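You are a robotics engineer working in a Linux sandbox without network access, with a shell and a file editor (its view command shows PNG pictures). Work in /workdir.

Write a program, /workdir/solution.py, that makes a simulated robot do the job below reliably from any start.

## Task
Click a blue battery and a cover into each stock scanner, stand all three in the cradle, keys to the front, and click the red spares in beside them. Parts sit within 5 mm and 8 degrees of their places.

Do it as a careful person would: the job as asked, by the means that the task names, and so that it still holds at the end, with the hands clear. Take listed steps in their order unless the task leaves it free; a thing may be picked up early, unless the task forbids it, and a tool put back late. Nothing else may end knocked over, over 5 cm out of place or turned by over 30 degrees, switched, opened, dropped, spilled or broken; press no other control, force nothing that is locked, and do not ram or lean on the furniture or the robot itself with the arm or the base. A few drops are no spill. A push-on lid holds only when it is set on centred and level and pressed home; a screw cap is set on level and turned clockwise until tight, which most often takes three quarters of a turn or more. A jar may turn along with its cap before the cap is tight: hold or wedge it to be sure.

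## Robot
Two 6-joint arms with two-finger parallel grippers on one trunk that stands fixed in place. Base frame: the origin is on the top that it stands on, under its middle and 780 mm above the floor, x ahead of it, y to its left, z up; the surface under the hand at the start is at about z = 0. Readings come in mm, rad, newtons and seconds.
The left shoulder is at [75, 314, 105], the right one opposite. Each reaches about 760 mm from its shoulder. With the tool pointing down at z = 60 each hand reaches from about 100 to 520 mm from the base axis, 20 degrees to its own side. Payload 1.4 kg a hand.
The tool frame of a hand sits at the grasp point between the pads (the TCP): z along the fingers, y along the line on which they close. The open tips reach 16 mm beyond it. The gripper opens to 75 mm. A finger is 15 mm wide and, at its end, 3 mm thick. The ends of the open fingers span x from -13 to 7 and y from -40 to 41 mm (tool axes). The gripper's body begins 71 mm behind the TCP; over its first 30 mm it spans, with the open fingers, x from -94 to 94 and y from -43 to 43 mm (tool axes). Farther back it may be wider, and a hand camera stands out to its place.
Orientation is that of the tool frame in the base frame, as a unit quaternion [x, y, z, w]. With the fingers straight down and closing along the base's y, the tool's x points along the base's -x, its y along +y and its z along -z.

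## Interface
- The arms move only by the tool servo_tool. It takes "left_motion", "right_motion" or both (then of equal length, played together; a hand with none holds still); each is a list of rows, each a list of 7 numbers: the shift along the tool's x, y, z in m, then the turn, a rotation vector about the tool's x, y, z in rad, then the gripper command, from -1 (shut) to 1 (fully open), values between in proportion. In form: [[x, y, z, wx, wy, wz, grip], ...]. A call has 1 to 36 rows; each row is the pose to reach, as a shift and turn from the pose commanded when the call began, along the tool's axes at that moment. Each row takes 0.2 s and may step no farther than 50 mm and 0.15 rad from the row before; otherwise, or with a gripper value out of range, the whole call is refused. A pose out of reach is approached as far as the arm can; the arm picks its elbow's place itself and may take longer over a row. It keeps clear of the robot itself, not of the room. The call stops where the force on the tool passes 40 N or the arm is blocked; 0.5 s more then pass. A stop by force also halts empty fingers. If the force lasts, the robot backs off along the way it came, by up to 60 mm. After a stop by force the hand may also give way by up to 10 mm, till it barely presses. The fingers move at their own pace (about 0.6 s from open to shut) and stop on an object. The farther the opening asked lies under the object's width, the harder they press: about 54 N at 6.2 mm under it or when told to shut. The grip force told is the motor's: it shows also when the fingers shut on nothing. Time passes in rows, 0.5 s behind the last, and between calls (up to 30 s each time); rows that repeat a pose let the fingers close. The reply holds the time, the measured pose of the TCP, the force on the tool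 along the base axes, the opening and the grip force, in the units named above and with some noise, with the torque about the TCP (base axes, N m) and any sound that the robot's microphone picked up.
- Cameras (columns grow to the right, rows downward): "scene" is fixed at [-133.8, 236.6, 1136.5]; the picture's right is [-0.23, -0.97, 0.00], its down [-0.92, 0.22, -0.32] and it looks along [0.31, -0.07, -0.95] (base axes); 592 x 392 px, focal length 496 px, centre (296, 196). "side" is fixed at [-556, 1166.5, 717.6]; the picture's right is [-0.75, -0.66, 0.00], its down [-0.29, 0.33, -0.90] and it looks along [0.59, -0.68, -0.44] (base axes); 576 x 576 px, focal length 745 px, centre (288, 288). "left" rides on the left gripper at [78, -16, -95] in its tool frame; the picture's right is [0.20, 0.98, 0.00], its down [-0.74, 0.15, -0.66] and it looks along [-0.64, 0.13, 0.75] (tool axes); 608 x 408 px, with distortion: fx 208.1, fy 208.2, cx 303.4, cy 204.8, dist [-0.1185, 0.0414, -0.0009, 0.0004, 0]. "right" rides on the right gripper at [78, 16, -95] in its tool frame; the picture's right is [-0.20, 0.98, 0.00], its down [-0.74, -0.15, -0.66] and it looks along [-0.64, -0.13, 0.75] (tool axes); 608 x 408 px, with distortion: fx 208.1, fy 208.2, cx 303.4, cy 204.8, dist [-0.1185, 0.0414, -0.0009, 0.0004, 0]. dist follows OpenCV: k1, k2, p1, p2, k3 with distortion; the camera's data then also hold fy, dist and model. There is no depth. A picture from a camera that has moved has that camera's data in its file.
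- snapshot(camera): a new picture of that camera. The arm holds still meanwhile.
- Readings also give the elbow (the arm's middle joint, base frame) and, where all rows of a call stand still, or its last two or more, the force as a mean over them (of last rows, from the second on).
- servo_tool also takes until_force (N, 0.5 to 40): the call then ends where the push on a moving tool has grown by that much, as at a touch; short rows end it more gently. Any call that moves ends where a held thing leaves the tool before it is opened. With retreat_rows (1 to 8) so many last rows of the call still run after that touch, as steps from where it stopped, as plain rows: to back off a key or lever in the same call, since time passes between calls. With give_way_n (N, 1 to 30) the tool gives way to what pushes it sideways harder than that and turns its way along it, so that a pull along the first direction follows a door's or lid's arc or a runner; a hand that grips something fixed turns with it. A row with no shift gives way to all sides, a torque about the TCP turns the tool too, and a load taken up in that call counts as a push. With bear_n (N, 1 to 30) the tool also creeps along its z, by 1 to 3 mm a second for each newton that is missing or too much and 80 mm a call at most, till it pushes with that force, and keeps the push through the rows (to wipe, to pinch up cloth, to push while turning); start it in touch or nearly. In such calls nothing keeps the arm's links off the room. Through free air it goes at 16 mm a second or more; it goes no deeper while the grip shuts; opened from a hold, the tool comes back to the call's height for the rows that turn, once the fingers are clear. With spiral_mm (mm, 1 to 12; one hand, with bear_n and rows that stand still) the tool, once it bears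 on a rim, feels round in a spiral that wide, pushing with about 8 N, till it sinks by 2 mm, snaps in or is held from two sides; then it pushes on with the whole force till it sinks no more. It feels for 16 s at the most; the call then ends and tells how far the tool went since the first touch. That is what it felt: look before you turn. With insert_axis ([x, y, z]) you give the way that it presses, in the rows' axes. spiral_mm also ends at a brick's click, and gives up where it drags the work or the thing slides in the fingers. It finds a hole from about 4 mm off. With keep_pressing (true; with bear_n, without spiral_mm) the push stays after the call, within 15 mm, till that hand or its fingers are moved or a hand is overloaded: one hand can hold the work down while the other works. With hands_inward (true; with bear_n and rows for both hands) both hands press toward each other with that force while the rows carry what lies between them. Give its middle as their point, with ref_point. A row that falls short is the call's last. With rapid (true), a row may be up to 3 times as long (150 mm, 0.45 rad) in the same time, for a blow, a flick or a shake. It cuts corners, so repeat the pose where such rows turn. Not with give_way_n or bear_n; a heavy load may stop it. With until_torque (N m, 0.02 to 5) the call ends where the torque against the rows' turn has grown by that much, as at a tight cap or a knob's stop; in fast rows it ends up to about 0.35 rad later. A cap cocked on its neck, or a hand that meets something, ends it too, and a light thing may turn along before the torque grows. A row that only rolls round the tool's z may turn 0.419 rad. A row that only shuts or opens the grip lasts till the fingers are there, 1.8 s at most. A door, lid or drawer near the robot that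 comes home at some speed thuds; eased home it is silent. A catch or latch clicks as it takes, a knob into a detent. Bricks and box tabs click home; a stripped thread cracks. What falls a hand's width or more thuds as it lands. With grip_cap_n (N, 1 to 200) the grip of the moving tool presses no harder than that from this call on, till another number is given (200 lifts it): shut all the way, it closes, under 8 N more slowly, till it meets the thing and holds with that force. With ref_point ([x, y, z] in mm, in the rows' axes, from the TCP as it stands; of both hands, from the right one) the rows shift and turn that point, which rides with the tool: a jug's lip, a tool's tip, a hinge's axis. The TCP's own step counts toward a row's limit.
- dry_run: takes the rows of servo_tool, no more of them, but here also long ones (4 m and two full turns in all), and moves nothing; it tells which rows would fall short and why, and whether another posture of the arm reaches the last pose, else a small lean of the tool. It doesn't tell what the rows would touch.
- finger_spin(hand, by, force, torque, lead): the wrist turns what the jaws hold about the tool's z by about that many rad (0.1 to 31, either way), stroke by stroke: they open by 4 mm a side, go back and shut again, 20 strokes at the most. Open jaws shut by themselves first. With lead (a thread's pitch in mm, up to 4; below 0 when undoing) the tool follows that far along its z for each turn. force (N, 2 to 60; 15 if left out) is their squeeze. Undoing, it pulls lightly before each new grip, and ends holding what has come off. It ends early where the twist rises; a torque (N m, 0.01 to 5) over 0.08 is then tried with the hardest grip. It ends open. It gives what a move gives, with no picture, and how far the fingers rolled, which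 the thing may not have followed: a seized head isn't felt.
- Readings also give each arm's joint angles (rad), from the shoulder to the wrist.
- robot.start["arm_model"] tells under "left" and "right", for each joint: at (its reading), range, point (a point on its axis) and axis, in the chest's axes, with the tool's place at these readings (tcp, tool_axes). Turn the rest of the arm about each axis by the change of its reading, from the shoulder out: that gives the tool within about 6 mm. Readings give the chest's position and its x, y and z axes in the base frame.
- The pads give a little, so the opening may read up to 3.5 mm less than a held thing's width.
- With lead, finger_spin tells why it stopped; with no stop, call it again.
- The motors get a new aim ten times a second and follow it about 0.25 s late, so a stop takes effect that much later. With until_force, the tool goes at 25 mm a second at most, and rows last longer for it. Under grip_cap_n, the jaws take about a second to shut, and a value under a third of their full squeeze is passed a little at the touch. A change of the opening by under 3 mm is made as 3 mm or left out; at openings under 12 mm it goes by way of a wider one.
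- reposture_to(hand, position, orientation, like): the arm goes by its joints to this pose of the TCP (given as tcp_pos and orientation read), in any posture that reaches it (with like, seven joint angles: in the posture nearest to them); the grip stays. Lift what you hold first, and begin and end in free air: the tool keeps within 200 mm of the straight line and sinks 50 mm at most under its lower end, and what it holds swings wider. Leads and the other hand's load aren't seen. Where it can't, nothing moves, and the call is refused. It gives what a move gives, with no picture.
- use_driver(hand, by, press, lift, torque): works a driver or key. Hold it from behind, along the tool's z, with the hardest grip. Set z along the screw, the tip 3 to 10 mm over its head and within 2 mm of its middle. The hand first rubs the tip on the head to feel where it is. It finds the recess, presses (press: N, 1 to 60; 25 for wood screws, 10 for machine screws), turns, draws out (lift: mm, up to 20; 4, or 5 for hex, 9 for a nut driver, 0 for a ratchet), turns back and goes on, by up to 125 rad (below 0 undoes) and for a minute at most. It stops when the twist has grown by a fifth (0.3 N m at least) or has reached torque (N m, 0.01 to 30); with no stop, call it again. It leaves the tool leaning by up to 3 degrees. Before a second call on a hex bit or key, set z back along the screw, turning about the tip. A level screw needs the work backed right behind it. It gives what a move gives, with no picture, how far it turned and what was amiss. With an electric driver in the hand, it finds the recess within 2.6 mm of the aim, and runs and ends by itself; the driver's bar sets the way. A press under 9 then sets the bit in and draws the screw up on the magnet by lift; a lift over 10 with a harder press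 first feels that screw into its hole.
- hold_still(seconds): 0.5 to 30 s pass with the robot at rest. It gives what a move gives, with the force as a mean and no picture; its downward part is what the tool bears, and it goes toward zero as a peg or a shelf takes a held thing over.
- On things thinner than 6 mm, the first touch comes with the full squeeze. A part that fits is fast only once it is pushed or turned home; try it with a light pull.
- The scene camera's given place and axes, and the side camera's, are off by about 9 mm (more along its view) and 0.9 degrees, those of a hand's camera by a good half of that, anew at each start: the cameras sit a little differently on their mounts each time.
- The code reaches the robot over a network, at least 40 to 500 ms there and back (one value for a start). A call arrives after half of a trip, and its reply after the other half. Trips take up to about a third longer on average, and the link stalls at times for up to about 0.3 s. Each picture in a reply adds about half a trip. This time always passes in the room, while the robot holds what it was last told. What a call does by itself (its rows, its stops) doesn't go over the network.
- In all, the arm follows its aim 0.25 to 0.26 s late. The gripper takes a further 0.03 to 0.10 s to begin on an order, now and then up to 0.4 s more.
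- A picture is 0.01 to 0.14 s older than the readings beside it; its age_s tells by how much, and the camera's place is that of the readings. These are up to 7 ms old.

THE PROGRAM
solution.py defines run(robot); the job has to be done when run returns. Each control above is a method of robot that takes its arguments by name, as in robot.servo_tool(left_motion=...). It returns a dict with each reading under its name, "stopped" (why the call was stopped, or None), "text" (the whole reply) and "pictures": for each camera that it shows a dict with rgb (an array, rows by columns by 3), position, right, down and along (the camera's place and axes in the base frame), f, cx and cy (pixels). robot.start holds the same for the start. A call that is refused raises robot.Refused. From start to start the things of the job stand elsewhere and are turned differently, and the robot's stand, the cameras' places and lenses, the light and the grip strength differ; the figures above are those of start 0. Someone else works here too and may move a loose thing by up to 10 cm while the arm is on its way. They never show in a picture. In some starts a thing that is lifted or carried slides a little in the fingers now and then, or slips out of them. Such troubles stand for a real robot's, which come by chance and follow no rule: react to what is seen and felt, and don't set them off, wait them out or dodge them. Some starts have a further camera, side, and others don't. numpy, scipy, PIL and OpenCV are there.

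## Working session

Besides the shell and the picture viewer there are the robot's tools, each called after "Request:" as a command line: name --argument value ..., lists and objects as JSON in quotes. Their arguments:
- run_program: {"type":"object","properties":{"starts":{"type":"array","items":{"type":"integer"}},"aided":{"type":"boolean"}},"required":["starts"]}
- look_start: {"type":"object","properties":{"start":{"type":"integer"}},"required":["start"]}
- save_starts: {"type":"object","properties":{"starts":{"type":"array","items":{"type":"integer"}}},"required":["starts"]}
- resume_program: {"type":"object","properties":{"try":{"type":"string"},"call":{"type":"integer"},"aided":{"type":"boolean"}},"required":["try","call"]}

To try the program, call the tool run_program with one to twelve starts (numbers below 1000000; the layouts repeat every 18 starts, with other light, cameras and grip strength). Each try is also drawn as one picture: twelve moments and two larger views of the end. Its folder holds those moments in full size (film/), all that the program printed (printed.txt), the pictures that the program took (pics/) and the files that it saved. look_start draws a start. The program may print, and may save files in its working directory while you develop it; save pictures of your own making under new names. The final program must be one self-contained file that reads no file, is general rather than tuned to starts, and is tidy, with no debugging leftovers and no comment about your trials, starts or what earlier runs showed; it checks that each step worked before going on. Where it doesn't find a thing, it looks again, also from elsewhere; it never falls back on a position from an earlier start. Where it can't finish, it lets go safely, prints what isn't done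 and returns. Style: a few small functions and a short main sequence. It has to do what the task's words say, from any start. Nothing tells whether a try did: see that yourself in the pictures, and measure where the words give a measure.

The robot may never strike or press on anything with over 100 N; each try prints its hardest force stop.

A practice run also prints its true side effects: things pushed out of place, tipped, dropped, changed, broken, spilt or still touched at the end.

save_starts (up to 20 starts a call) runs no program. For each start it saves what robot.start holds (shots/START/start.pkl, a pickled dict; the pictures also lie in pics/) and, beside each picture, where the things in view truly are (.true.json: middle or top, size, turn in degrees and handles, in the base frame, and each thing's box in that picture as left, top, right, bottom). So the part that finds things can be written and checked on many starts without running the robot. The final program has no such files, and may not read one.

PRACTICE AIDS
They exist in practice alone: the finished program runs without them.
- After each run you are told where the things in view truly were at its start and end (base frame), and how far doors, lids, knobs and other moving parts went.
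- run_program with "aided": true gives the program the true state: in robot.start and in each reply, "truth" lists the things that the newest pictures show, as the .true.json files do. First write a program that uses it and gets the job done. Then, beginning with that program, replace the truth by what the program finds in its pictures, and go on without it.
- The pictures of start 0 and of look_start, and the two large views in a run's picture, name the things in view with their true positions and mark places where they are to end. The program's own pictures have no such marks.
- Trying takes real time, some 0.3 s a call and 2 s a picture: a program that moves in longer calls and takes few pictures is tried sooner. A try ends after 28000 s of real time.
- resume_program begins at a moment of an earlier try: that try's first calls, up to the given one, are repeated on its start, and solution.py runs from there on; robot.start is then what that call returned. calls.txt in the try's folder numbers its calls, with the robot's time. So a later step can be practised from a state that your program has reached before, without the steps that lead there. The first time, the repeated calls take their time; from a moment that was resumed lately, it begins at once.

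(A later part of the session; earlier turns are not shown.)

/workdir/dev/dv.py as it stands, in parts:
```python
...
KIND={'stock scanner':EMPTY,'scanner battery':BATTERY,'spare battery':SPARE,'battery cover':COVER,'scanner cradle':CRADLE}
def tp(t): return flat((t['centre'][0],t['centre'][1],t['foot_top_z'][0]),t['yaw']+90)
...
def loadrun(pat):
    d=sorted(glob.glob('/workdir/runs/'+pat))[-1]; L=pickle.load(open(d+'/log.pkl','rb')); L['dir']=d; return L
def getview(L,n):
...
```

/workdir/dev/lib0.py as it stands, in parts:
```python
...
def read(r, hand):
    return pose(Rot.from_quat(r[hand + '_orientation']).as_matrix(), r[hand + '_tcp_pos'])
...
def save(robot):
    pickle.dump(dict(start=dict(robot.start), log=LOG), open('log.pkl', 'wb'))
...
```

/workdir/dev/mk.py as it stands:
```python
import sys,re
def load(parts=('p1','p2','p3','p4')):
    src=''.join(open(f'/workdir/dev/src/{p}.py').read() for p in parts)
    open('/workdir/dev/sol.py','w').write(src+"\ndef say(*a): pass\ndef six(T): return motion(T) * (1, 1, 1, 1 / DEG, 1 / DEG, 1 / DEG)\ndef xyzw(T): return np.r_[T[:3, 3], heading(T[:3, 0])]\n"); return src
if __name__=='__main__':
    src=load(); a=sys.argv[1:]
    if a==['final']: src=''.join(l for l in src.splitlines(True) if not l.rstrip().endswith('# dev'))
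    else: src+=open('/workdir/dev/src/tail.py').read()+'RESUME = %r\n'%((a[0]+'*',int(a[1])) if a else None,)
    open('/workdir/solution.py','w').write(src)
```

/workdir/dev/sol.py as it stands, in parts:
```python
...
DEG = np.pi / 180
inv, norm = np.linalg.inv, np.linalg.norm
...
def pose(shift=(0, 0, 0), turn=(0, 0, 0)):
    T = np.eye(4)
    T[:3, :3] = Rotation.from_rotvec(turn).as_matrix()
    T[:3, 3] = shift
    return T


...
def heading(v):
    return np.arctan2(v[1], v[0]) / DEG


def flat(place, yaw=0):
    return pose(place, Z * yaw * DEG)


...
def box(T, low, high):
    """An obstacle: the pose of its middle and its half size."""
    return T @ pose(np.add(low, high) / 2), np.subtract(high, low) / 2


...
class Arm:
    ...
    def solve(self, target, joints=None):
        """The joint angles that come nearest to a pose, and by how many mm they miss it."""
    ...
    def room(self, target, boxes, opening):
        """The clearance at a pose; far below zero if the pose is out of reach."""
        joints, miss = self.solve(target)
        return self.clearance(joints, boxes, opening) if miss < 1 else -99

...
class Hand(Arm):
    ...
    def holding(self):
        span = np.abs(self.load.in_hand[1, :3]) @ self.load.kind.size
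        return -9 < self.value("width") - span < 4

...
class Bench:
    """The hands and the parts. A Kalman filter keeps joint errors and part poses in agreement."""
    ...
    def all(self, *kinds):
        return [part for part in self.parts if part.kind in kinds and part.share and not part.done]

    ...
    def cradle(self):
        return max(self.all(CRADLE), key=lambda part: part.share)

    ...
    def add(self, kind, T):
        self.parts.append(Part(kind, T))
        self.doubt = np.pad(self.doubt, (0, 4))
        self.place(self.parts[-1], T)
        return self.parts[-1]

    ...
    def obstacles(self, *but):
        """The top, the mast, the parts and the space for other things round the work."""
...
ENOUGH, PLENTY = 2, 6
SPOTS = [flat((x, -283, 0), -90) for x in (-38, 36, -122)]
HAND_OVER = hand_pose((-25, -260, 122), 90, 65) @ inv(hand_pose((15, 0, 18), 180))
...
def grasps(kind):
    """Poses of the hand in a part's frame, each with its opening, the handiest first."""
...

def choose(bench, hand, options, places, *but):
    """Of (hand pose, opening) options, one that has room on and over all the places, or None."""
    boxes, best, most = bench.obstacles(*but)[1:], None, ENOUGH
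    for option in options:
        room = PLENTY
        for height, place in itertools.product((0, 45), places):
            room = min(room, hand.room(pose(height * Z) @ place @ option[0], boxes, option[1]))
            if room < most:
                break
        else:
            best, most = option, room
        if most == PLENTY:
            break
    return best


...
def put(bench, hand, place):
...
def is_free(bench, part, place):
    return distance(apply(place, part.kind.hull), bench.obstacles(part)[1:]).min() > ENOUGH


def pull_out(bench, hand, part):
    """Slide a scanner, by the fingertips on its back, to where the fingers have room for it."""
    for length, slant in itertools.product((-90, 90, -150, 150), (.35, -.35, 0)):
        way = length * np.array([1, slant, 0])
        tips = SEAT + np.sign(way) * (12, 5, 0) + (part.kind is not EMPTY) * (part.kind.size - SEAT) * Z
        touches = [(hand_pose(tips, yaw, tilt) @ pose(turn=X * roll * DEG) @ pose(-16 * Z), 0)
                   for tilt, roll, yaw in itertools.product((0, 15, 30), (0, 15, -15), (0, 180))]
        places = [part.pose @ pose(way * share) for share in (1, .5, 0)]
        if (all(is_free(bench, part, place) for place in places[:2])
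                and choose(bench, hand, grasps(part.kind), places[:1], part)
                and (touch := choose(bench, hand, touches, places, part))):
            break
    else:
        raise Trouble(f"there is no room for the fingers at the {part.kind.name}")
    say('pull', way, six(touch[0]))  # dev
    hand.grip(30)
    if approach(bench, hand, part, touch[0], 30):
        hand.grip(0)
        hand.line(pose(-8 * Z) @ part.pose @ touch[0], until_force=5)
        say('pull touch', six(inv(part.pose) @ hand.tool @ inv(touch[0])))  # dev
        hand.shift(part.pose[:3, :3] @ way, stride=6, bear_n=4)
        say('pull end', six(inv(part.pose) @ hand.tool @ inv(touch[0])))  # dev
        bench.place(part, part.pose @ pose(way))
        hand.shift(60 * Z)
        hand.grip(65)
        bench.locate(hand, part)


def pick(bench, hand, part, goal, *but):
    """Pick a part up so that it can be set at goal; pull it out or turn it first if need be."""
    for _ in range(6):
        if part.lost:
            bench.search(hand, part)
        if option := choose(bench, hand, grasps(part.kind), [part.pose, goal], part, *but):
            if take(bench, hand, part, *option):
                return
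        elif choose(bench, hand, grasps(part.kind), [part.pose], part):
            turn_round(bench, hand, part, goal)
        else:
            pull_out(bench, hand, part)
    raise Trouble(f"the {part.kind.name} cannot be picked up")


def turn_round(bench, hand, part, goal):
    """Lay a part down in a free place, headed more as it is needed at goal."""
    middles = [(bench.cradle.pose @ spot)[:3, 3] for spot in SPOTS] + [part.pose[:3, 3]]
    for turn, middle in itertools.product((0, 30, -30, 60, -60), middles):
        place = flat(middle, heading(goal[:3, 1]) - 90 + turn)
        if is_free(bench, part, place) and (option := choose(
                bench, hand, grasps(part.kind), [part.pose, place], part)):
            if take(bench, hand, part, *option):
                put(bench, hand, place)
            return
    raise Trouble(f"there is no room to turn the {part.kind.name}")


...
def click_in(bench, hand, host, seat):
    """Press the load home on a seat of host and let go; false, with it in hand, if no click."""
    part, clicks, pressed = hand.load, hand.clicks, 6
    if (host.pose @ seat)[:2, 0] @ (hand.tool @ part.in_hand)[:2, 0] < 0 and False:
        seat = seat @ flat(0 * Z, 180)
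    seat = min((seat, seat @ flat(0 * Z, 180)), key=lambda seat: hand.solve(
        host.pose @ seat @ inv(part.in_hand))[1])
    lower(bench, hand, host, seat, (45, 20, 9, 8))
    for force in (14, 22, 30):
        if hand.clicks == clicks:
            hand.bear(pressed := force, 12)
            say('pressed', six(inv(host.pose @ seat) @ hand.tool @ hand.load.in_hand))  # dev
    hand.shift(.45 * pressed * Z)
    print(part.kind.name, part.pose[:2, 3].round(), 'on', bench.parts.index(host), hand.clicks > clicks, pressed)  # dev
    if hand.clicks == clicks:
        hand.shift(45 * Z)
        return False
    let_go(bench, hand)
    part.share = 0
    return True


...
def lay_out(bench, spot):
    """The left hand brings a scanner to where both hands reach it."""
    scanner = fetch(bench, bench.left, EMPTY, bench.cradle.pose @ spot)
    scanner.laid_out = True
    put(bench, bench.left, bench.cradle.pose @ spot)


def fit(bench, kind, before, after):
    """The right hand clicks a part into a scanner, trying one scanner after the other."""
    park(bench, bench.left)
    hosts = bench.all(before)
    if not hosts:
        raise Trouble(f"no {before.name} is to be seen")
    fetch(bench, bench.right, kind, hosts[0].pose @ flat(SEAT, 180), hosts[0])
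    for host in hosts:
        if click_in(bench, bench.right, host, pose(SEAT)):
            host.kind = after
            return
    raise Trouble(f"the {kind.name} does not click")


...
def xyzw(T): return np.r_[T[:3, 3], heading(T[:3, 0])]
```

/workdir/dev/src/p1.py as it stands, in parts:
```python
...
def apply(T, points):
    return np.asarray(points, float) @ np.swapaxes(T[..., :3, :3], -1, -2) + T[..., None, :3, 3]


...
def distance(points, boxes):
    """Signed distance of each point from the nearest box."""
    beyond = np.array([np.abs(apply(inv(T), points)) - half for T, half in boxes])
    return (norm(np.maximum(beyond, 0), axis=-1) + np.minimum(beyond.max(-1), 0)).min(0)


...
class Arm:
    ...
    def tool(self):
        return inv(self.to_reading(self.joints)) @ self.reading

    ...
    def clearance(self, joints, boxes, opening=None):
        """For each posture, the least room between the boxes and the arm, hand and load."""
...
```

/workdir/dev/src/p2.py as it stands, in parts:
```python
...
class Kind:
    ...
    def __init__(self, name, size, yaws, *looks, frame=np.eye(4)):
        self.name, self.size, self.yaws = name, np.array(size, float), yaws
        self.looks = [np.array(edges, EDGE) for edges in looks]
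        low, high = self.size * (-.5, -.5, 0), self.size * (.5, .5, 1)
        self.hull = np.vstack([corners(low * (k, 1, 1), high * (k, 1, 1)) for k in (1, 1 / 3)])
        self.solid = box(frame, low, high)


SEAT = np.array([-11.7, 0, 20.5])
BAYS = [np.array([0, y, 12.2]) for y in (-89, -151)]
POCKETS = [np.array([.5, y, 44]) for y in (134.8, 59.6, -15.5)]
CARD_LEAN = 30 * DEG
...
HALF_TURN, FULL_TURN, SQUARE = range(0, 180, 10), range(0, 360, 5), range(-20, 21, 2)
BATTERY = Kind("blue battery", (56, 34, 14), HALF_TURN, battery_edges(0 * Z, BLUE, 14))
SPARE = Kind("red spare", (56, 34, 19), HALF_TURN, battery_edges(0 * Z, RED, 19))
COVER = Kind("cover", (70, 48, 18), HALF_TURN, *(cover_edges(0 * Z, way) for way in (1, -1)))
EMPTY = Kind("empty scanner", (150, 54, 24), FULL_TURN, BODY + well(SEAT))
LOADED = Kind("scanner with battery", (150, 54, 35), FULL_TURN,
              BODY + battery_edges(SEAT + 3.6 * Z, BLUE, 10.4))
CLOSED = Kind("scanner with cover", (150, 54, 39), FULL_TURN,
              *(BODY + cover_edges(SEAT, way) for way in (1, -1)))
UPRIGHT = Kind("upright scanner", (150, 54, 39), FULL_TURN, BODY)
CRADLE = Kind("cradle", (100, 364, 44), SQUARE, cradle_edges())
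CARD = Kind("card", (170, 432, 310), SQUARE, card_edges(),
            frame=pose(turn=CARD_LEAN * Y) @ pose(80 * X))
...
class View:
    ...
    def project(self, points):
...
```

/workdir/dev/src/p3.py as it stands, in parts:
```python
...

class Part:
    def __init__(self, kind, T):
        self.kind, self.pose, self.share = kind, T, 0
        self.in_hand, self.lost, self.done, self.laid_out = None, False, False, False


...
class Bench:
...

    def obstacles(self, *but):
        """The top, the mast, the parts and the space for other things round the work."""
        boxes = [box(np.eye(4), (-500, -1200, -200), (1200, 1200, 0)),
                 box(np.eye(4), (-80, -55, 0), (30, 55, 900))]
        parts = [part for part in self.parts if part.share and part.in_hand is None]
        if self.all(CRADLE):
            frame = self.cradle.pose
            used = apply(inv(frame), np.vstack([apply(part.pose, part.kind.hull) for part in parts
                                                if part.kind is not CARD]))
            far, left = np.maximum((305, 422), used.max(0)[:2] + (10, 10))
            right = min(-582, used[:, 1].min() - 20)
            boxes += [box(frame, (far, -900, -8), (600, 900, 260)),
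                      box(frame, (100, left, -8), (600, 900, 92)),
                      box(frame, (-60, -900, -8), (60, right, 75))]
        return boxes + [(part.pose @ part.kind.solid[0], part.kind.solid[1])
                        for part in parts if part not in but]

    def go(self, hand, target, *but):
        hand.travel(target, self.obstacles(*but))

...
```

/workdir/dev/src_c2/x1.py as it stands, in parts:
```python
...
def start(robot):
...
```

```bash
cd /workdir/dev; python3 - <<'E'
p=open('src/p4.py').read()
p=p.replace('''def choose(bench, hand, options, places, *but):
    """Of (hand pose, opening) options, one that has room on and over all the places, or None."""
    boxes, best, most = bench.obstacles(*but)[1:], None, ENOUGH
    for option in options:
''','''def choose(bench, hand, options, ways, *but):
    """Of (hand pose, opening) options, one with room on and over all places of a way, or None."""
    boxes, best, most = bench.obstacles(*but)[1:], None, ENOUGH
    for option, places in itertools.product(options, ways):
''')
p=p.replace("choose(bench, hand, grasps(part.kind), places[:1], part)","choose(bench, hand, grasps(part.kind), [places[:1]], part)")
p=p.replace("choose(bench, hand, touches, places, part)","choose(bench, hand, touches, [places], part)")
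p=p.replace('''        if option := choose(bench, hand, grasps(part.kind), [part.pose, goal], part, *but):
''','''        ways = [(part.pose, place) for place in part.kind.alike(goal)]
        if option := choose(bench, hand, grasps(part.kind), ways, part, *but):
''')
p=p.replace("choose(bench, hand, grasps(part.kind), [part.pose], part)","choose(bench, hand, grasps(part.kind), [[part.pose]], part)")
p=p.replace("bench, hand, grasps(part.kind), [part.pose, place], part)","bench, hand, grasps(part.kind), [(part.pose, place)], part)")
p=p.replace('''    if (host.pose @ seat)[:2, 0] @ (hand.tool @ part.in_hand)[:2, 0] < 0 and False:
        seat = seat @ flat(0 * Z, 180)
    seat = min((seat, seat @ flat(0 * Z, 180)), key=lambda seat: hand.solve(
        host.pose @ seat @ inv(part.in_hand))[1])
''','''    seat = max(part.kind.alike(seat), key=lambda seat: hand.room(
        host.pose @ seat @ inv(part.in_hand), bench.obstacles(host)[1:], 60))
''')
p=p.replace('''    scanner.laid_out = True
    put(bench, bench.left, bench.cradle.pose @ spot)
''','''    put(bench, bench.left, bench.cradle.pose @ spot)
    scanner.laid_out = True
''')
p=p.replace("hosts[0].pose @ flat(SEAT, 180)","hosts[0].pose @ pose(SEAT)")
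open('src/p4.py','w').write(p)
p=open('src/p2.py').read()
p=p.replace('''        self.solid = box(frame, low, high)
''','''        self.solid = box(frame, low, high)

    def alike(self, T):
        """The poses in which it looks and fits as it does at T."""
        return [T, T @ flat(0 * Z, 180)] if self.yaws is HALF_TURN else [T]
''')
open('src/p2.py','w').write(p)
p=open('src/p3.py').read()
p=p.replace("span = np.abs(self.load.in_hand[1, :3]) @ self.load.kind.size","span = self.load.kind.size[np.abs(self.load.in_hand[1, :3]).argmax()]")
open('src/p3.py','w').write(p)
E
python3 mk.py
cat > t28.py <<'E'
# offline check of the grasp planner on the true layouts
from dv import *
import sol,sys
for n in [int(a) for a in sys.argv[1:]]:
    st=pickle.load(open(f'/workdir/shots/{n}/start.pkl','rb')); b=Bench(types.SimpleNamespace(start=st)); L,R=b.hands
    th={}
    for f in glob.glob(f'/workdir/shots/{n}/pics/*.true.json'):
        for t in json.load(open(f)):
            if t['name'] in KIND: th[t['name'],tuple(t['centre'])]=t
    for t in th.values():
        p=b.add(KIND[t['name']],tp(t)); p.pose=tp(t); p.share=1
    cr=b.cradle; cr.pose=flat(cr.pose[:3,3],0)
    c=b.add(CARD,np.eye(4)); c.pose=cr.pose@flat((77,486-210-270,-8)); c.share=1
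    t0=time.time()
    def show(tag,o): print(n,tag,None if o is None else (np.round([*o[0][:3,3],heading(o[0][:3,1])-90,np.arccos(-o[0][2,2])/DEG]),o[1]),'%.1fs'%(time.time()-t0))
    for s,spot in zip(sorted(b.all(EMPTY),key=lambda p:norm(p.pose[:2,3]-L.base[:2,3])),SPOTS):
        g=cr.pose@spot; o=choose(b,L,grasps(EMPTY),[(s.pose,g)],s); show(('scanner',xyzw(s.pose)),o)
        if o is None:
            show('   any',choose(b,L,grasps(EMPTY),[(s.pose,)],s))
            for d in ((-90,31,0),(-90,-31,0)): show(('   pulled',d,is_free(b,s,s.pose@pose(d))),choose(b,L,grasps(EMPTY),[(s.pose@pose(d),g)],s))
        s.pose=g
    for kind,k in ((BATTERY,LOADED),(COVER,CLOSED)):
        for p,s in zip(sorted(b.all(kind),key=lambda p:norm(p.pose[:2,3]-R.base[:2,3])),b.all(EMPTY,LOADED)):
            show((kind.name,xyzw(p.pose)),choose(b,R,grasps(kind),[(p.pose,g) for g in kind.alike(s.pose@pose(SEAT))],p,s)); p.share=0; s.kind=k
    for s,pk in zip(b.all(CLOSED),POCKETS):
        show(('closed',xyzw(s.pose)),choose(b,R,grasps(CLOSED),[(s.pose,cr.pose@HAND_OVER)],s)); s.kind=UPRIGHT; s.pose=cr.pose@pose(pk + 43 * Z, Y * 90 * DEG) @ pose(-10.25 * Z)
    for p,bay in zip(b.all(SPARE),BAYS):
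        show(('spare',xyzw(p.pose)),choose(b,R,grasps(SPARE),[(p.pose,g) for g in SPARE.alike(cr.pose@pose(bay))],p,cr)); p.share=0
E
python3 t28.py 6 10 4
```

```text
Traceback (most recent call last):
  File "/workdir/dev/t28.py", line 9, in <module>
    if t['name'] in KIND: th[t['name'],tuple(t['centre'])]=t
       ~^^^^^^^^
TypeError: string indices must be integers, not 'str'
```

```bash
cd /workdir/dev; head -c 600 /workdir/shots/6/pics/000_scene.true.json; sed -i "s/for t in json.load(open(f)):/for t in json.load(open(f))['things']:/" t28.py; python3 t28.py 6 10 4
```

```text
{"time_s": 0.0, "things": [{"name": "stock scanner", "centre": [425.0, 535.0, 21.0], "size": [54.0, 150.0, 25.0], "yaw": -88.0, "tilt": 0, "foot_top_z": [8.0, 33.0], "box": [335, 94, 365, 110]}, {"name": "stock scanner", "centre": [423.0, 635.0, 21.0], "size": [54.0, 150.0, 25.0], "yaw": -93.0, "tilt": 0, "foot_top_z": [8.0, 33.0], "box": [336, 69, 379, 89]}, {"name": "stock scanner", "centre": [263.0, 585.0, 21.0], "size": [54.0, 150.0, 25.0], "yaw": -89.0, "tilt": 0, "foot_top_z": [8.0, 33.0], "box": [291, 78, 334, 96]}, {"name": "scanner battery", "centre": [217.0, -160.0, 15.0], "size": [36 ('scanner', array([263., 585.,   8.,   1.])) (array([ 0.,  0., 18.,  0.,  0.]), np.float64(65.0)) 0.0s
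6 ('scanner', array([425., 535.,   8.,   2.])) None 0.2s
6    any None 0.4s
6 ('   pulled', (-90, 31, 0), np.True_) (array([ 0.,  0., 18.,  0.,  0.]), np.float64(65.0)) 0.5s
6 ('   pulled', (-90, -31, 0), np.False_) None 0.7s
6 ('scanner', array([423., 635.,   8.,  -3.])) None 1.0s
6    any None 1.2s
6 ('   pulled', (-90, 31, 0), np.False_) (array([-20.,   0.,  20.,   0.,  30.]), np.float64(65.0)) 1.5s
6 ('   pulled', (-90, -31, 0), np.True_) (array([ 0.,  0., 18.,  0.,  0.]), np.float64(65.0)) 1.5s
6 ('blue battery', array([ 219., -240.,    8.,   -4.])) (array([ 0.,  0., 24.,  0.,  0.]), np.float64(45.0)) 1.5s
6 ('blue battery', array([ 217., -160.,    8.,    3.])) (array([ 0.,  0., 24.,  0.,  0.]), np.float64(45.0)) 1.6s
6 ('blue battery', array([ 289., -153.,    8., -176.])) (array([   0.,    0.,   24., -180.,    0.]), np.float64(45.0)) 1.6s
6 ('cover', array([ 381., -245.,    8.,    0.])) (array([ 0.,  0., 20.,  0.,  0.]), np.float64(59.0)) 1.6s
6 ('cover', array([ 469., -245.,    8.,    0.])) (array([ 0.,  0., 21.,  0., 20.]), np.float64(59.0)) 1.7s
6 ('cover', array([ 467., -162.,    8.,    0.])) (array([ 0.,  0., 21.,  0., 20.]), np.float64(59.0)) 1.8s
6 ('closed', array([279., -13.,   8., -90.])) (array([  30.,    0.,   18., -180.,    0.]), np.float64(65.0)) 1.9s
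6 ('closed', array([121., -13.,   8., -90.])) (array([  15.,    0.,   18., -180.,    0.]), np.float64(65.0)) 2.0s
6 ('closed', array([205., -13.,   8., -90.])) (array([  15.,    0.,   18., -180.,    0.]), np.float64(65.0)) 2.0s
6 ('spare', array([ 301., -240.,    8.,   -2.])) None 2.5s
6 ('spare', array([ 381., -160.,    8.,    5.])) (array([ 0.,  0., 24.,  0.,  0.]), np.float64(45.0)) 2.6s
10 ('scanner', array([208., 593.,   8.,  24.])) (array([ 0.,  0., 18.,  0.,  0.]), np.float64(65.0)) 0.0s
10 ('scanner', array([425., 535.,   8.,   2.])) None 0.2s
10    any None 0.5s
10 ('   pulled', (-90, 31, 0), np.True_) (array([ 0.,  0., 18.,  0.,  0.]), np.float64(65.0)) 0.5s
10 ('   pulled', (-90, -31, 0), np.False_) None 0.7s
10 ('scanner', array([423., 635.,   8.,  -3.])) None 1.0s
10    any None 1.3s
10 ('   pulled', (-90, 31, 0), np.False_) (array([-20.,   0.,  20.,   0.,  30.]), np.float64(65.0)) 1.5s
10 ('   pulled', (-90, -31, 0), np.True_) (array([ 0.,  0., 18.,  0.,  0.]), np.float64(65.0)) 1.5s
10 ('blue battery', array([ 219., -240.,    8.,   -4.])) (array([ 0.,  0., 24.,  0.,  0.]), np.float64(45.0)) 1.6s
10 ('blue battery', array([ 215., -147.,    8.,  176.])) (array([   0.,    0.,   24., -180.,    0.]), np.float64(45.0)) 1.6s
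10 ('blue battery', array([ 299., -160.,    8.,    2.])) (array([ 0.,  0., 24.,  0.,  0.]), np.float64(45.0)) 1.6s
10 ('cover', array([ 381., -245.,    8.,    0.])) (array([ 0.,  0., 20.,  0.,  0.]), np.float64(59.0)) 1.7s
10 ('cover', array([ 469., -245.,    8.,    0.])) (array([ 0.,  0., 21.,  0., 20.]), np.float64(59.0)) 1.8s
10 ('cover', array([ 467., -162.,    8.,    0.])) (array([ 0.,  0., 21.,  0., 20.]), np.float64(59.0)) 1.9s
10 ('closed', array([279., -13.,   8., -90.])) (array([  30.,    0.,   18., -180.,    0.]), np.float64(65.0)) 2.0s
10 ('closed', array([121., -13.,   8., -90.])) (array([  15.,    0.,   18., -180.,    0.]), np.float64(65.0)) 2.0s
10 ('closed', array([205., -13.,   8., -90.])) (array([  15.,    0.,   18., -180.,    0.]), np.float64(65.0)) 2.0s
10 ('spare', array([ 285., -233.,    8.,  -94.])) (array([ 0.,  0., 26., 90., 35.]), np.float64(67.0)) 2.4s
10 ('spare', array([ 381., -160.,    8.,    5.])) (array([ 0.,  0., 24.,  0.,  0.]), np.float64(45.0)) 2.5s
4 ('scanner', array([208., 576.,   8., -59.])) (array([ 0.,  0., 18.,  0.,  0.]), np.float64(65.0)) 0.0s
4 ('scanner', array([425., 535.,   8.,   2.])) None 0.2s
4    any None 0.5s
4 ('   pulled', (-90, 31, 0), np.True_) (array([ 0.,  0., 18.,  0.,  0.]), np.float64(65.0)) 0.5s
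4 ('   pulled', (-90, -31, 0), np.False_) None 0.7s
4 ('scanner', array([423., 635.,   8.,  -3.])) None 1.0s
4    any None 1.3s
4 ('   pulled', (-90, 31, 0), np.False_) (array([-20.,   0.,  20.,   0.,  30.]), np.float64(65.0)) 1.5s
4 ('   pulled', (-90, -31, 0), np.True_) (array([ 0.,  0., 18.,  0.,  0.]), np.float64(65.0)) 1.5s
4 ('blue battery', array([ 206., -241.,    8.,   59.])) (array([ 0.,  0., 24.,  0.,  0.]), np.float64(45.0)) 1.5s
4 ('blue battery', array([ 228., -149.,    8., -178.])) (array([   0.,    0.,   24., -180.,    0.]), np.float64(45.0)) 1.6s
4 ('blue battery', array([ 299., -160.,    8.,    2.])) (array([ 0.,  0., 24.,  0.,  0.]), np.float64(45.0)) 1.6s
4 ('cover', array([ 389., -243.,    8.,  101.])) (array([ 0.,  0., 20.,  0.,  0.]), np.float64(59.0)) 1.6s
4 ('cover', array([ 469., -245.,    8.,    0.])) (array([ 0.,  0., 21.,  0., 20.]), np.float64(59.0)) 1.7s
4 ('cover', array([ 482., -151.,    8.,  117.])) None 1.8s
4 ('closed', array([279., -13.,   8., -90.])) (array([  30.,    0.,   18., -180.,    0.]), np.float64(65.0)) 1.9s
4 ('closed', array([121., -13.,   8., -90.])) (array([  15.,    0.,   18., -180.,    0.]), np.float64(65.0)) 1.9s
4 ('closed', array([205., -13.,   8., -90.])) (array([  15.,    0.,   18., -180.,    0.]), np.float64(65.0)) 1.9s
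4 ('spare', array([ 301., -240.,    8.,   -2.])) None 2.5s
4 ('spare', array([ 381., -160.,    8.,    5.])) (array([ 0.,  0., 24.,  0.,  0.]), np.float64(45.0)) 2.6s
```

```bash
cd /workdir/dev; cat >> t28.py <<'E'
bx=b.obstacles()[1:]
for name,T,k in (('cover',flat((482,-151,8),117),COVER),('cover',flat((485,-245,8),90),COVER),('spare',flat((301,-240,8),-2),SPARE)):
    for g,o in grasps(k):
        out=[]
        for h in (0,45):
            q,miss=R.solve(pose(h*Z)@T@g); out+=[miss,R.clearance(q,bx,o)]
        print(name,np.round([heading(g[:3,1])-90,np.arccos(-g[2,2])/DEG]),np.round(out),q)
print(R.limits)
E
python3 t28.py 4 | tail -40
```

```text
4 ('spare', array([ 301., -240.,    8.,   -2.])) None 2.5s
4 ('spare', array([ 381., -160.,    8.,    5.])) (array([ 0.,  0., 24.,  0.,  0.]), np.float64(45.0)) 2.6s
cover [0. 0.] [ 0. -3.  0. -3.] [ 0.44  0.71  1.07  1.36  1.57 -1.6 ]
cover [-180.    0.] [  0. -42.   0. -42.] [0.24 0.77 0.97 1.41 1.57 1.34]
cover [ 0. 10.] [  0. -14.   0. -14.] [ 0.37  0.73  1.02  1.41  1.4  -1.67]
cover [-180.   10.] [  0. -28.   0. -28.] [0.31 0.73 1.01 1.37 1.74 1.4 ]
cover [ 0. 20.] [  0. -29.   0. -29.] [ 0.31  0.77  0.95  1.49  1.23 -1.75]
cover [-180.   20.] [  0. -14.   0. -14.] [0.37 0.71 1.05 1.35 1.92 1.47]
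cover [0. 0.] [  0. -25.   0. -25.] [ 0.23  0.67  1.13  1.34  1.57 -1.34]
cover [-180.    0.] [  0. -26.   0. -26.] [0.03 0.62 1.22 1.3  1.57 1.6 ]
cover [ 0. 10.] [  0. -26.   0. -26.] [ 0.16  0.63  1.17  1.31  1.4  -1.41]
cover [-180.   10.] [  0. -26.   0. -26.] [0.1  0.63 1.18 1.35 1.74 1.67]
cover [ 0. 20.] [  0. -26.   0. -26.] [ 0.09  0.61  1.2   1.29  1.22 -1.47]
cover [-180.   20.] [  0. -26.   0. -26.] [0.16 0.67 1.12 1.42 1.91 1.75]
spare [90.  0.] [ 0. 33.  0. 66.] [ 0.41 -0.01  2.03  1.12  1.57 -1.13]
spare [-90.   0.] [ 0.  2.  0. 41.] [ 0.07 -0.1   2.11  1.13  1.57  1.67]
spare [0. 0.] [ 0. 23.  0. 42.] [0.2  0.09 1.92 1.13 1.57 0.24]
spare [-180.    0.] [149.  15. 149.  26.] [ 0.35 -0.27  2.25  1.16  1.57 -2.03]
spare [90. 10.] [ 0. 17.  0. 62.] [ 0.3  -0.07  2.07  1.09  1.41 -1.23]
spare [-90.  10.] [ 0. 17.  0. 46.] [ 0.19 -0.08  2.07  1.19  1.74  1.8 ]
spare [ 0. 10.] [ 0. 24.  0. 42.] [ 0.23 -0.07  2.06  0.98  1.62  0.26]
spare [-180.   10.] [159.  20. 159.  27.] [ 0.31 -0.12  2.1   1.32  1.51 -2.03]
spare [90. 20.] [ 0. -1.  0. 44.] [ 0.18 -0.11  2.1   1.08  1.23 -1.34]
spare [-90.  20.] [ 0. 33.  0. 51.] [ 0.3  -0.02  2.02  1.27  1.9   1.93]
spare [ 0. 20.] [ 0. 23.  0. 42.] [ 0.26 -0.23  2.21  0.82  1.67  0.28]
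spare [-180.   20.] [169.  21. 169.  28.] [ 0.27  0.04  1.95  1.48  1.47 -2.03]
spare [90. 35.] [  0. -32.   0.  13.] [ 0.   -0.11  2.14  1.09  0.96 -1.52]
spare [-90.  35.] [24. 51. 24. 51.] [0.46 0.11 1.93 1.42 2.1  2.03]
spare [ 0. 35.] [ 0. 23.  0. 41.] [ 0.33 -0.46  2.43  0.6   1.78  0.3 ]
spare [-180.   35.] [181.  24. 188.  37.] [ 0.18  0.3   1.72  1.51  1.34 -2.03]
spare [90. 42.] [  0. -39.   0.  -2.] [-0.08 -0.09  2.15  1.12  0.84 -1.63]
spare [-90.  42.] [47. 47. 46. 48.] [0.51 0.18 1.89 1.51 2.18 2.03]
spare [ 0. 42.] [ 0. 23.  0. 40.] [ 0.37 -0.57  2.53  0.49  1.84  0.31]
spare [-180.   42.] [189.  23. 208.  51.] [ 0.13  0.43  1.59  1.51  1.28 -2.03]
[[-2.58  3.02]
 [-1.54  2.06]
 [ 0.03  3.05]
 [-1.54  1.54]
 [ 0.03  3.11]
 [-2.06  2.06]]
```

```bash
cd /workdir/dev; ls ../runs/011_start6/pics | head -30; python3 - <<'E'
from PIL import Image
import glob,numpy as np
fs=sorted(glob.glob('/workdir/runs/011_start6/pics/*right.png'))
fl=sorted(glob.glob('/workdir/runs/011_start6/pics/*left.png'))
ims=[np.uint8(np.clip(np.array(Image.open(f).convert('RGB'))*1.5,0,255)) for f in (fs[3],fs[0],fl[2],fs[1])]
Image.fromarray(np.vstack([np.hstack(ims[:2]),np.hstack(ims[2:])])).save('/tmp/a.png')
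E
```

```text
000_left.json
000_left.png
000_right.json
000_right.png
000_scene.json
000_scene.png
000_side.json
000_side.png
003_left.json
003_left.png
005_left.json
005_left.png
008_left.json
008_left.png
010_left.json
010_left.png
013_right.json
013_right.png
015_right.json
015_right.png
018_right.json
018_right.png
020_right.json
020_right.png
024_left.json
024_left.png
026_left.json
026_left.png
032_left.json
032_left.png
```

View /tmp/a.png

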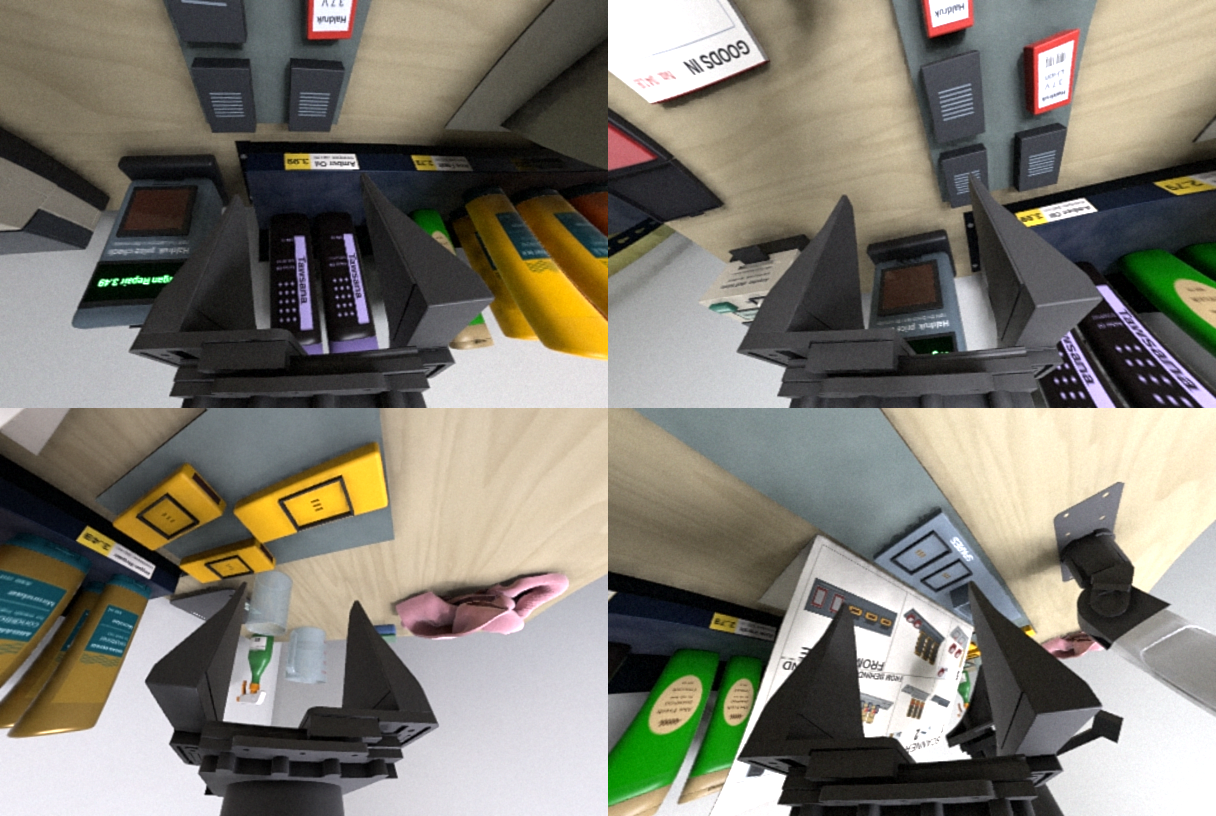

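```bash
cd /workdir/dev; cat > t29.py <<'E'
from dv import *
from scipy.optimize import least_squares
L=loadrun('011*')
for n,pts in ((18,[((300,143),'z',0),((300,171),'x',None),((290,215),'z',None),((175,157),'z',0),((160,182),'x',None),((130,322),'x',None)]),(8,[((150,178),'z',0),((120,175),'x',None),((130,168),'z',None)])):
    v=getview(L,n); C=v.tool@v.mount
    for px,ax,val in pts:
        d=least_squares(lambda a:v.project(np.array([a[0],a[1],1.])*100)-px,[0,0]).x; d=C[:3,:3]@np.r_[d,1]
        print(n,px,[ (z,np.round(C[:2,3]+d[:2]*(z-C[2,3])/d[2])) for z in (0,20,40,60,100)])
E
python3 t29.py
```

```text
Traceback (most recent call last):
  File "/workdir/dev/t29.py", line 5, in <module>
    v=getview(L,n); C=v.tool@v.mount
  File "/workdir/dev/dv.py", line 19, in getview
    e=next(e for e in L['log'] if e['n']==n and e['name']=='snapshot'); cam=e['kw']['camera']
StopIteration
```

```bash
cd /workdir/dev; sed -i 's/((18,\[/((snaps(L)[6],[/; s/,(8,\[/,(snaps(L)[1],[/' t29.py; python3 t29.py
```

```text
14 (300, 143) [(0, array([ 543., -179.])), (20, array([ 524., -182.])), (40, array([ 505., -184.])), (60, array([ 485., -187.])), (100, array([ 447., -192.]))]
14 (300, 171) [(0, array([ 602., -176.])), (20, array([ 577., -178.])), (40, array([ 552., -181.])), (60, array([ 527., -184.])), (100, array([ 478., -190.]))]
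14 (290, 215) [(0, array([ 753., -188.])), (20, array([ 713., -190.])), (40, array([ 674., -192.])), (60, array([ 634., -193.])), (100, array([ 555., -196.]))]
14 (175, 157) [(0, array([ 565., -353.])), (20, array([ 544., -338.])), (40, array([ 522., -324.])), (60, array([ 501., -310.])), (100, array([ 459., -281.]))]
14 (160, 182) [(0, array([ 622., -403.])), (20, array([ 595., -383.])), (40, array([ 568., -364.])), (60, array([ 541., -345.])), (100, array([ 488., -307.]))]
14 (130, 322) [(0, array([11027., -7289.])), (20, array([ 9990., -6601.])), (40, array([ 8954., -5914.])), (60, array([ 7918., -5227.])), (100, array([ 5846., -3852.]))]
4 (150, 178) [(0, array([690., 623.])), (20, array([643., 607.])), (40, array([596., 591.])), (60, array([548., 574.])), (100, array([454., 542.]))]
4 (120, 175) [(0, array([751., 586.])), (20, array([698., 573.])), (40, array([645., 561.])), (60, array([592., 548.])), (100, array([485., 523.]))]
4 (130, 168) [(0, array([691., 581.])), (20, array([643., 569.])), (40, array([596., 557.])), (60, array([549., 545.])), (100, array([454., 521.]))]
```

```bash
cd /workdir/dev; python3 - <<'E'
import json,glob
for n in (0,3,9):
  for t in json.load(open(f'/workdir/shots/{n}/pics/000_scene.true.json'))['things']:
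    if not any(k in t['name'] for k in ('scanner','battery')): print(n,{k:v for k,v in t.items() if k!='box'})
p=open('src/p3.py').read()
old=p[p.index("    def obstacles(self"):p.index("    def go(self")]
p=p.replace(old,'''    def obstacles(self, *but):
        """The top, the mast, the parts, and those margins of the work that no part lies in."""
        boxes = [box(np.eye(4), (-500, -1200, -200), (1200, 1200, 0)),
                 box(np.eye(4), (-80, -55, 0), (30, 55, 900))]
        parts = [part for part in self.parts if part.share and part.in_hand is None]
        if self.all(CRADLE):
            used = np.vstack([apply(p.pose, p.kind.hull) for p in parts if p.kind is not CARD])
            margins = [box(self.cradle.pose, *margin) for margin in MARGINS]
            boxes += [margin for margin in margins if distance(used, [margin]).min() > 6]
        return boxes + [(part.pose @ part.kind.solid[0], part.kind.solid[1])
                        for part in parts if part not in but]

''')
p=p.replace('''class Part:''','''# Room left for other things round the work, in the cradle's frame: behind, left and right.
MARGINS = [((302, -900, -8), (600, 900, 42)), ((338, -900, -8), (600, 900, 250)),
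           ((318, -900, -8), (600, -572, 210)), ((100, 422, -8), (600, 900, 92)),
           ((-40, -900, -8), (50, -575, 72))]


class Part:''')
open('src/p3.py','w').write(p)
E
python3 t28.py 4 6 | grep -v "^cover\|^spare\|^ \[\|^\[\["
```

```text
0 {'name': 'rubber stamp', 'centre': [250.0, -320.0, 39.0], 'size': [62.0, 32.0, 78.0], 'yaw': -90.0, 'tilt': 0, 'foot_top_z': [0.0, 78.0], 'handles': [[250.0, -320.0, 61.0]]}
0 {'name': 'price checker', 'centre': [612.0, -345.0, 104.0], 'size': [128.0, 116.0, 208.0], 'yaw': -90.0, 'tilt': 0, 'foot_top_z': [0.0, 208.0]}
0 {'name': 'block of goods-in forms', 'centre': [265.0, -460.0, 5.0], 'size': [127.0, 77.0, 9.0], 'yaw': -90.0, 'tilt': 0, 'foot_top_z': [0.0, 9.0]}
0 {'name': 'ticket printer switch', 'centre': [525.0, -524.0, 103.0], 'handles': [[525.0, -524.0, 105.0]], 'moves': 'slides', 'axis': [0.0, -1.0, 0.0], 'now': 0.0, 'shut_open': [0.0, 14.0]}
3 {'name': 'rubber stamp', 'centre': [250.0, -320.0, 39.0], 'size': [62.0, 32.0, 78.0], 'yaw': -90.0, 'tilt': 0, 'foot_top_z': [0.0, 78.0], 'handles': [[250.0, -320.0, 61.0]]}
3 {'name': 'price checker', 'centre': [612.0, -345.0, 104.0], 'size': [128.0, 116.0, 208.0], 'yaw': -90.0, 'tilt': 0, 'foot_top_z': [0.0, 208.0]}
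3 {'name': 'block of goods-in forms', 'centre': [265.0, -460.0, 5.0], 'size': [127.0, 77.0, 9.0], 'yaw': -90.0, 'tilt': 0, 'foot_top_z': [0.0, 9.0]}
3 {'name': 'ticket printer switch', 'centre': [525.0, -524.0, 103.0], 'handles': [[525.0, -524.0, 105.0]], 'moves': 'slides', 'axis': [0.0, -1.0, 0.0], 'now': 0.0, 'shut_open': [0.0, 14.0]}
9 {'name': 'rubber stamp', 'centre': [250.0, -320.0, 39.0], 'size': [62.0, 32.0, 78.0], 'yaw': -90.0, 'tilt': 0, 'foot_top_z': [0.0, 78.0], 'handles': [[250.0, -320.0, 61.0]]}
9 {'name': 'price checker', 'centre': [612.0, -345.0, 104.0], 'size': [128.0, 116.0, 208.0], 'yaw': -90.0, 'tilt': 0, 'foot_top_z': [0.0, 208.0]}
9 {'name': 'block of goods-in forms', 'centre': [265.0, -460.0, 5.0], 'size': [127.0, 77.0, 9.0], 'yaw': -90.0, 'tilt': 0, 'foot_top_z': [0.0, 9.0]}
9 {'name': 'ticket printer switch', 'centre': [525.0, -524.0, 103.0], 'handles': [[525.0, -524.0, 105.0]], 'moves': 'slides', 'axis': [0.0, -1.0, 0.0], 'now': 0.0, 'shut_open': [0.0, 14.0]}
4 ('scanner', array([208., 576.,   8., -59.])) (array([ 0.,  0., 18.,  0.,  0.]), np.float64(65.0)) 0.0s
4 ('scanner', array([425., 535.,   8.,   2.])) None 0.2s
4    any None 0.4s
4 ('   pulled', (-90, 31, 0), np.True_) (array([ 0.,  0., 18.,  0.,  0.]), np.float64(65.0)) 0.4s
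4 ('   pulled', (-90, -31, 0), np.False_) None 0.7s
4 ('scanner', array([423., 635.,   8.,  -3.])) None 0.9s
4    any None 1.2s
4 ('   pulled', (-90, 31, 0), np.False_) (array([-20.,   0.,  20.,   0.,  30.]), np.float64(65.0)) 1.4s
4 ('   pulled', (-90, -31, 0), np.True_) (array([ 0.,  0., 18.,  0.,  0.]), np.float64(65.0)) 1.4s
4 ('blue battery', array([ 206., -241.,    8.,   59.])) (array([ 0.,  0., 24.,  0.,  0.]), np.float64(45.0)) 1.5s
4 ('blue battery', array([ 228., -149.,    8., -178.])) (array([   0.,    0.,   24., -180.,    0.]), np.float64(45.0)) 1.5s
4 ('blue battery', array([ 299., -160.,    8.,    2.])) (array([ 0.,  0., 24.,  0.,  0.]), np.float64(45.0)) 1.5s
4 ('cover', array([ 389., -243.,    8.,  101.])) (array([ 0.,  0., 20.,  0.,  0.]), np.float64(59.0)) 1.6s
4 ('cover', array([ 469., -245.,    8.,    0.])) (array([ 0.,  0., 20.,  0., 10.]), np.float64(59.0)) 1.6s
4 ('cover', array([ 482., -151.,    8.,  117.])) (array([ 0.,  0., 20.,  0.,  0.]), np.float64(59.0)) 1.6s
4 ('closed', array([279., -13.,   8., -90.])) (array([  30.,    0.,   18., -180.,    0.]), np.float64(65.0)) 1.8s
4 ('closed', array([121., -13.,   8., -90.])) (array([  15.,    0.,   18., -180.,    0.]), np.float64(65.0)) 1.8s
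4 ('closed', array([205., -13.,   8., -90.])) (array([  15.,    0.,   18., -180.,    0.]), np.float64(65.0)) 1.8s
4 ('spare', array([ 301., -240.,    8.,   -2.])) None 2.3s
4 ('spare', array([ 381., -160.,    8.,    5.])) (array([ 0.,  0., 24.,  0.,  0.]), np.float64(45.0)) 2.4s
6 ('scanner', array([263., 585.,   8.,   1.])) (array([ 0.,  0., 18.,  0.,  0.]), np.float64(65.0)) 0.0s
6 ('scanner', array([425., 535.,   8.,   2.])) None 0.2s
6    any None 0.4s
6 ('   pulled', (-90, 31, 0), np.True_) (array([ 0.,  0., 18.,  0.,  0.]), np.float64(65.0)) 0.4s
6 ('   pulled', (-90, -31, 0), np.False_) None 0.7s
6 ('scanner', array([423., 635.,   8.,  -3.])) None 0.9s
6    any None 1.2s
6 ('   pulled', (-90, 31, 0), np.False_) (array([-20.,   0.,  20.,   0.,  30.]), np.float64(65.0)) 1.4s
6 ('   pulled', (-90, -31, 0), np.True_) (array([ 0.,  0., 18.,  0.,  0.]), np.float64(65.0)) 1.5s
6 ('blue battery', array([ 219., -240.,    8.,   -4.])) (array([ 0.,  0., 24.,  0.,  0.]), np.float64(45.0)) 1.5s
6 ('blue battery', array([ 217., -160.,    8.,    3.])) (array([ 0.,  0., 24.,  0.,  0.]), np.float64(45.0)) 1.5s
6 ('blue battery', array([ 289., -153.,    8., -176.])) (array([   0.,    0.,   24., -180.,    0.]), np.float64(45.0)) 1.5s
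6 ('cover', array([ 381., -245.,    8.,    0.])) (array([ 0.,  0., 20.,  0.,  0.]), np.float64(59.0)) 1.6s
6 ('cover', array([ 469., -245.,    8.,    0.])) (array([ 0.,  0., 20.,  0., 10.]), np.float64(59.0)) 1.6s
6 ('cover', array([ 467., -162.,    8.,    0.])) (array([ 0.,  0., 20.,  0., 10.]), np.float64(59.0)) 1.7s
6 ('closed', array([279., -13.,   8., -90.])) (array([  30.,    0.,   18., -180.,    0.]), np.float64(65.0)) 1.8s
6 ('closed', array([121., -13.,   8., -90.])) (array([  15.,    0.,   18., -180.,    0.]), np.float64(65.0)) 1.8s
6 ('closed', array([205., -13.,   8., -90.])) (array([  15.,    0.,   18., -180.,    0.]), np.float64(65.0)) 1.8s
6 ('spare', array([ 301., -240.,    8.,   -2.])) None 2.4s
6 ('spare', array([ 381., -160.,    8.,    5.])) (array([ 0.,  0., 24.,  0.,  0.]), np.float64(45.0)) 2.5s
```

```bash
cd /workdir/dev; python3 mk.py
```

```text
(no output)
```

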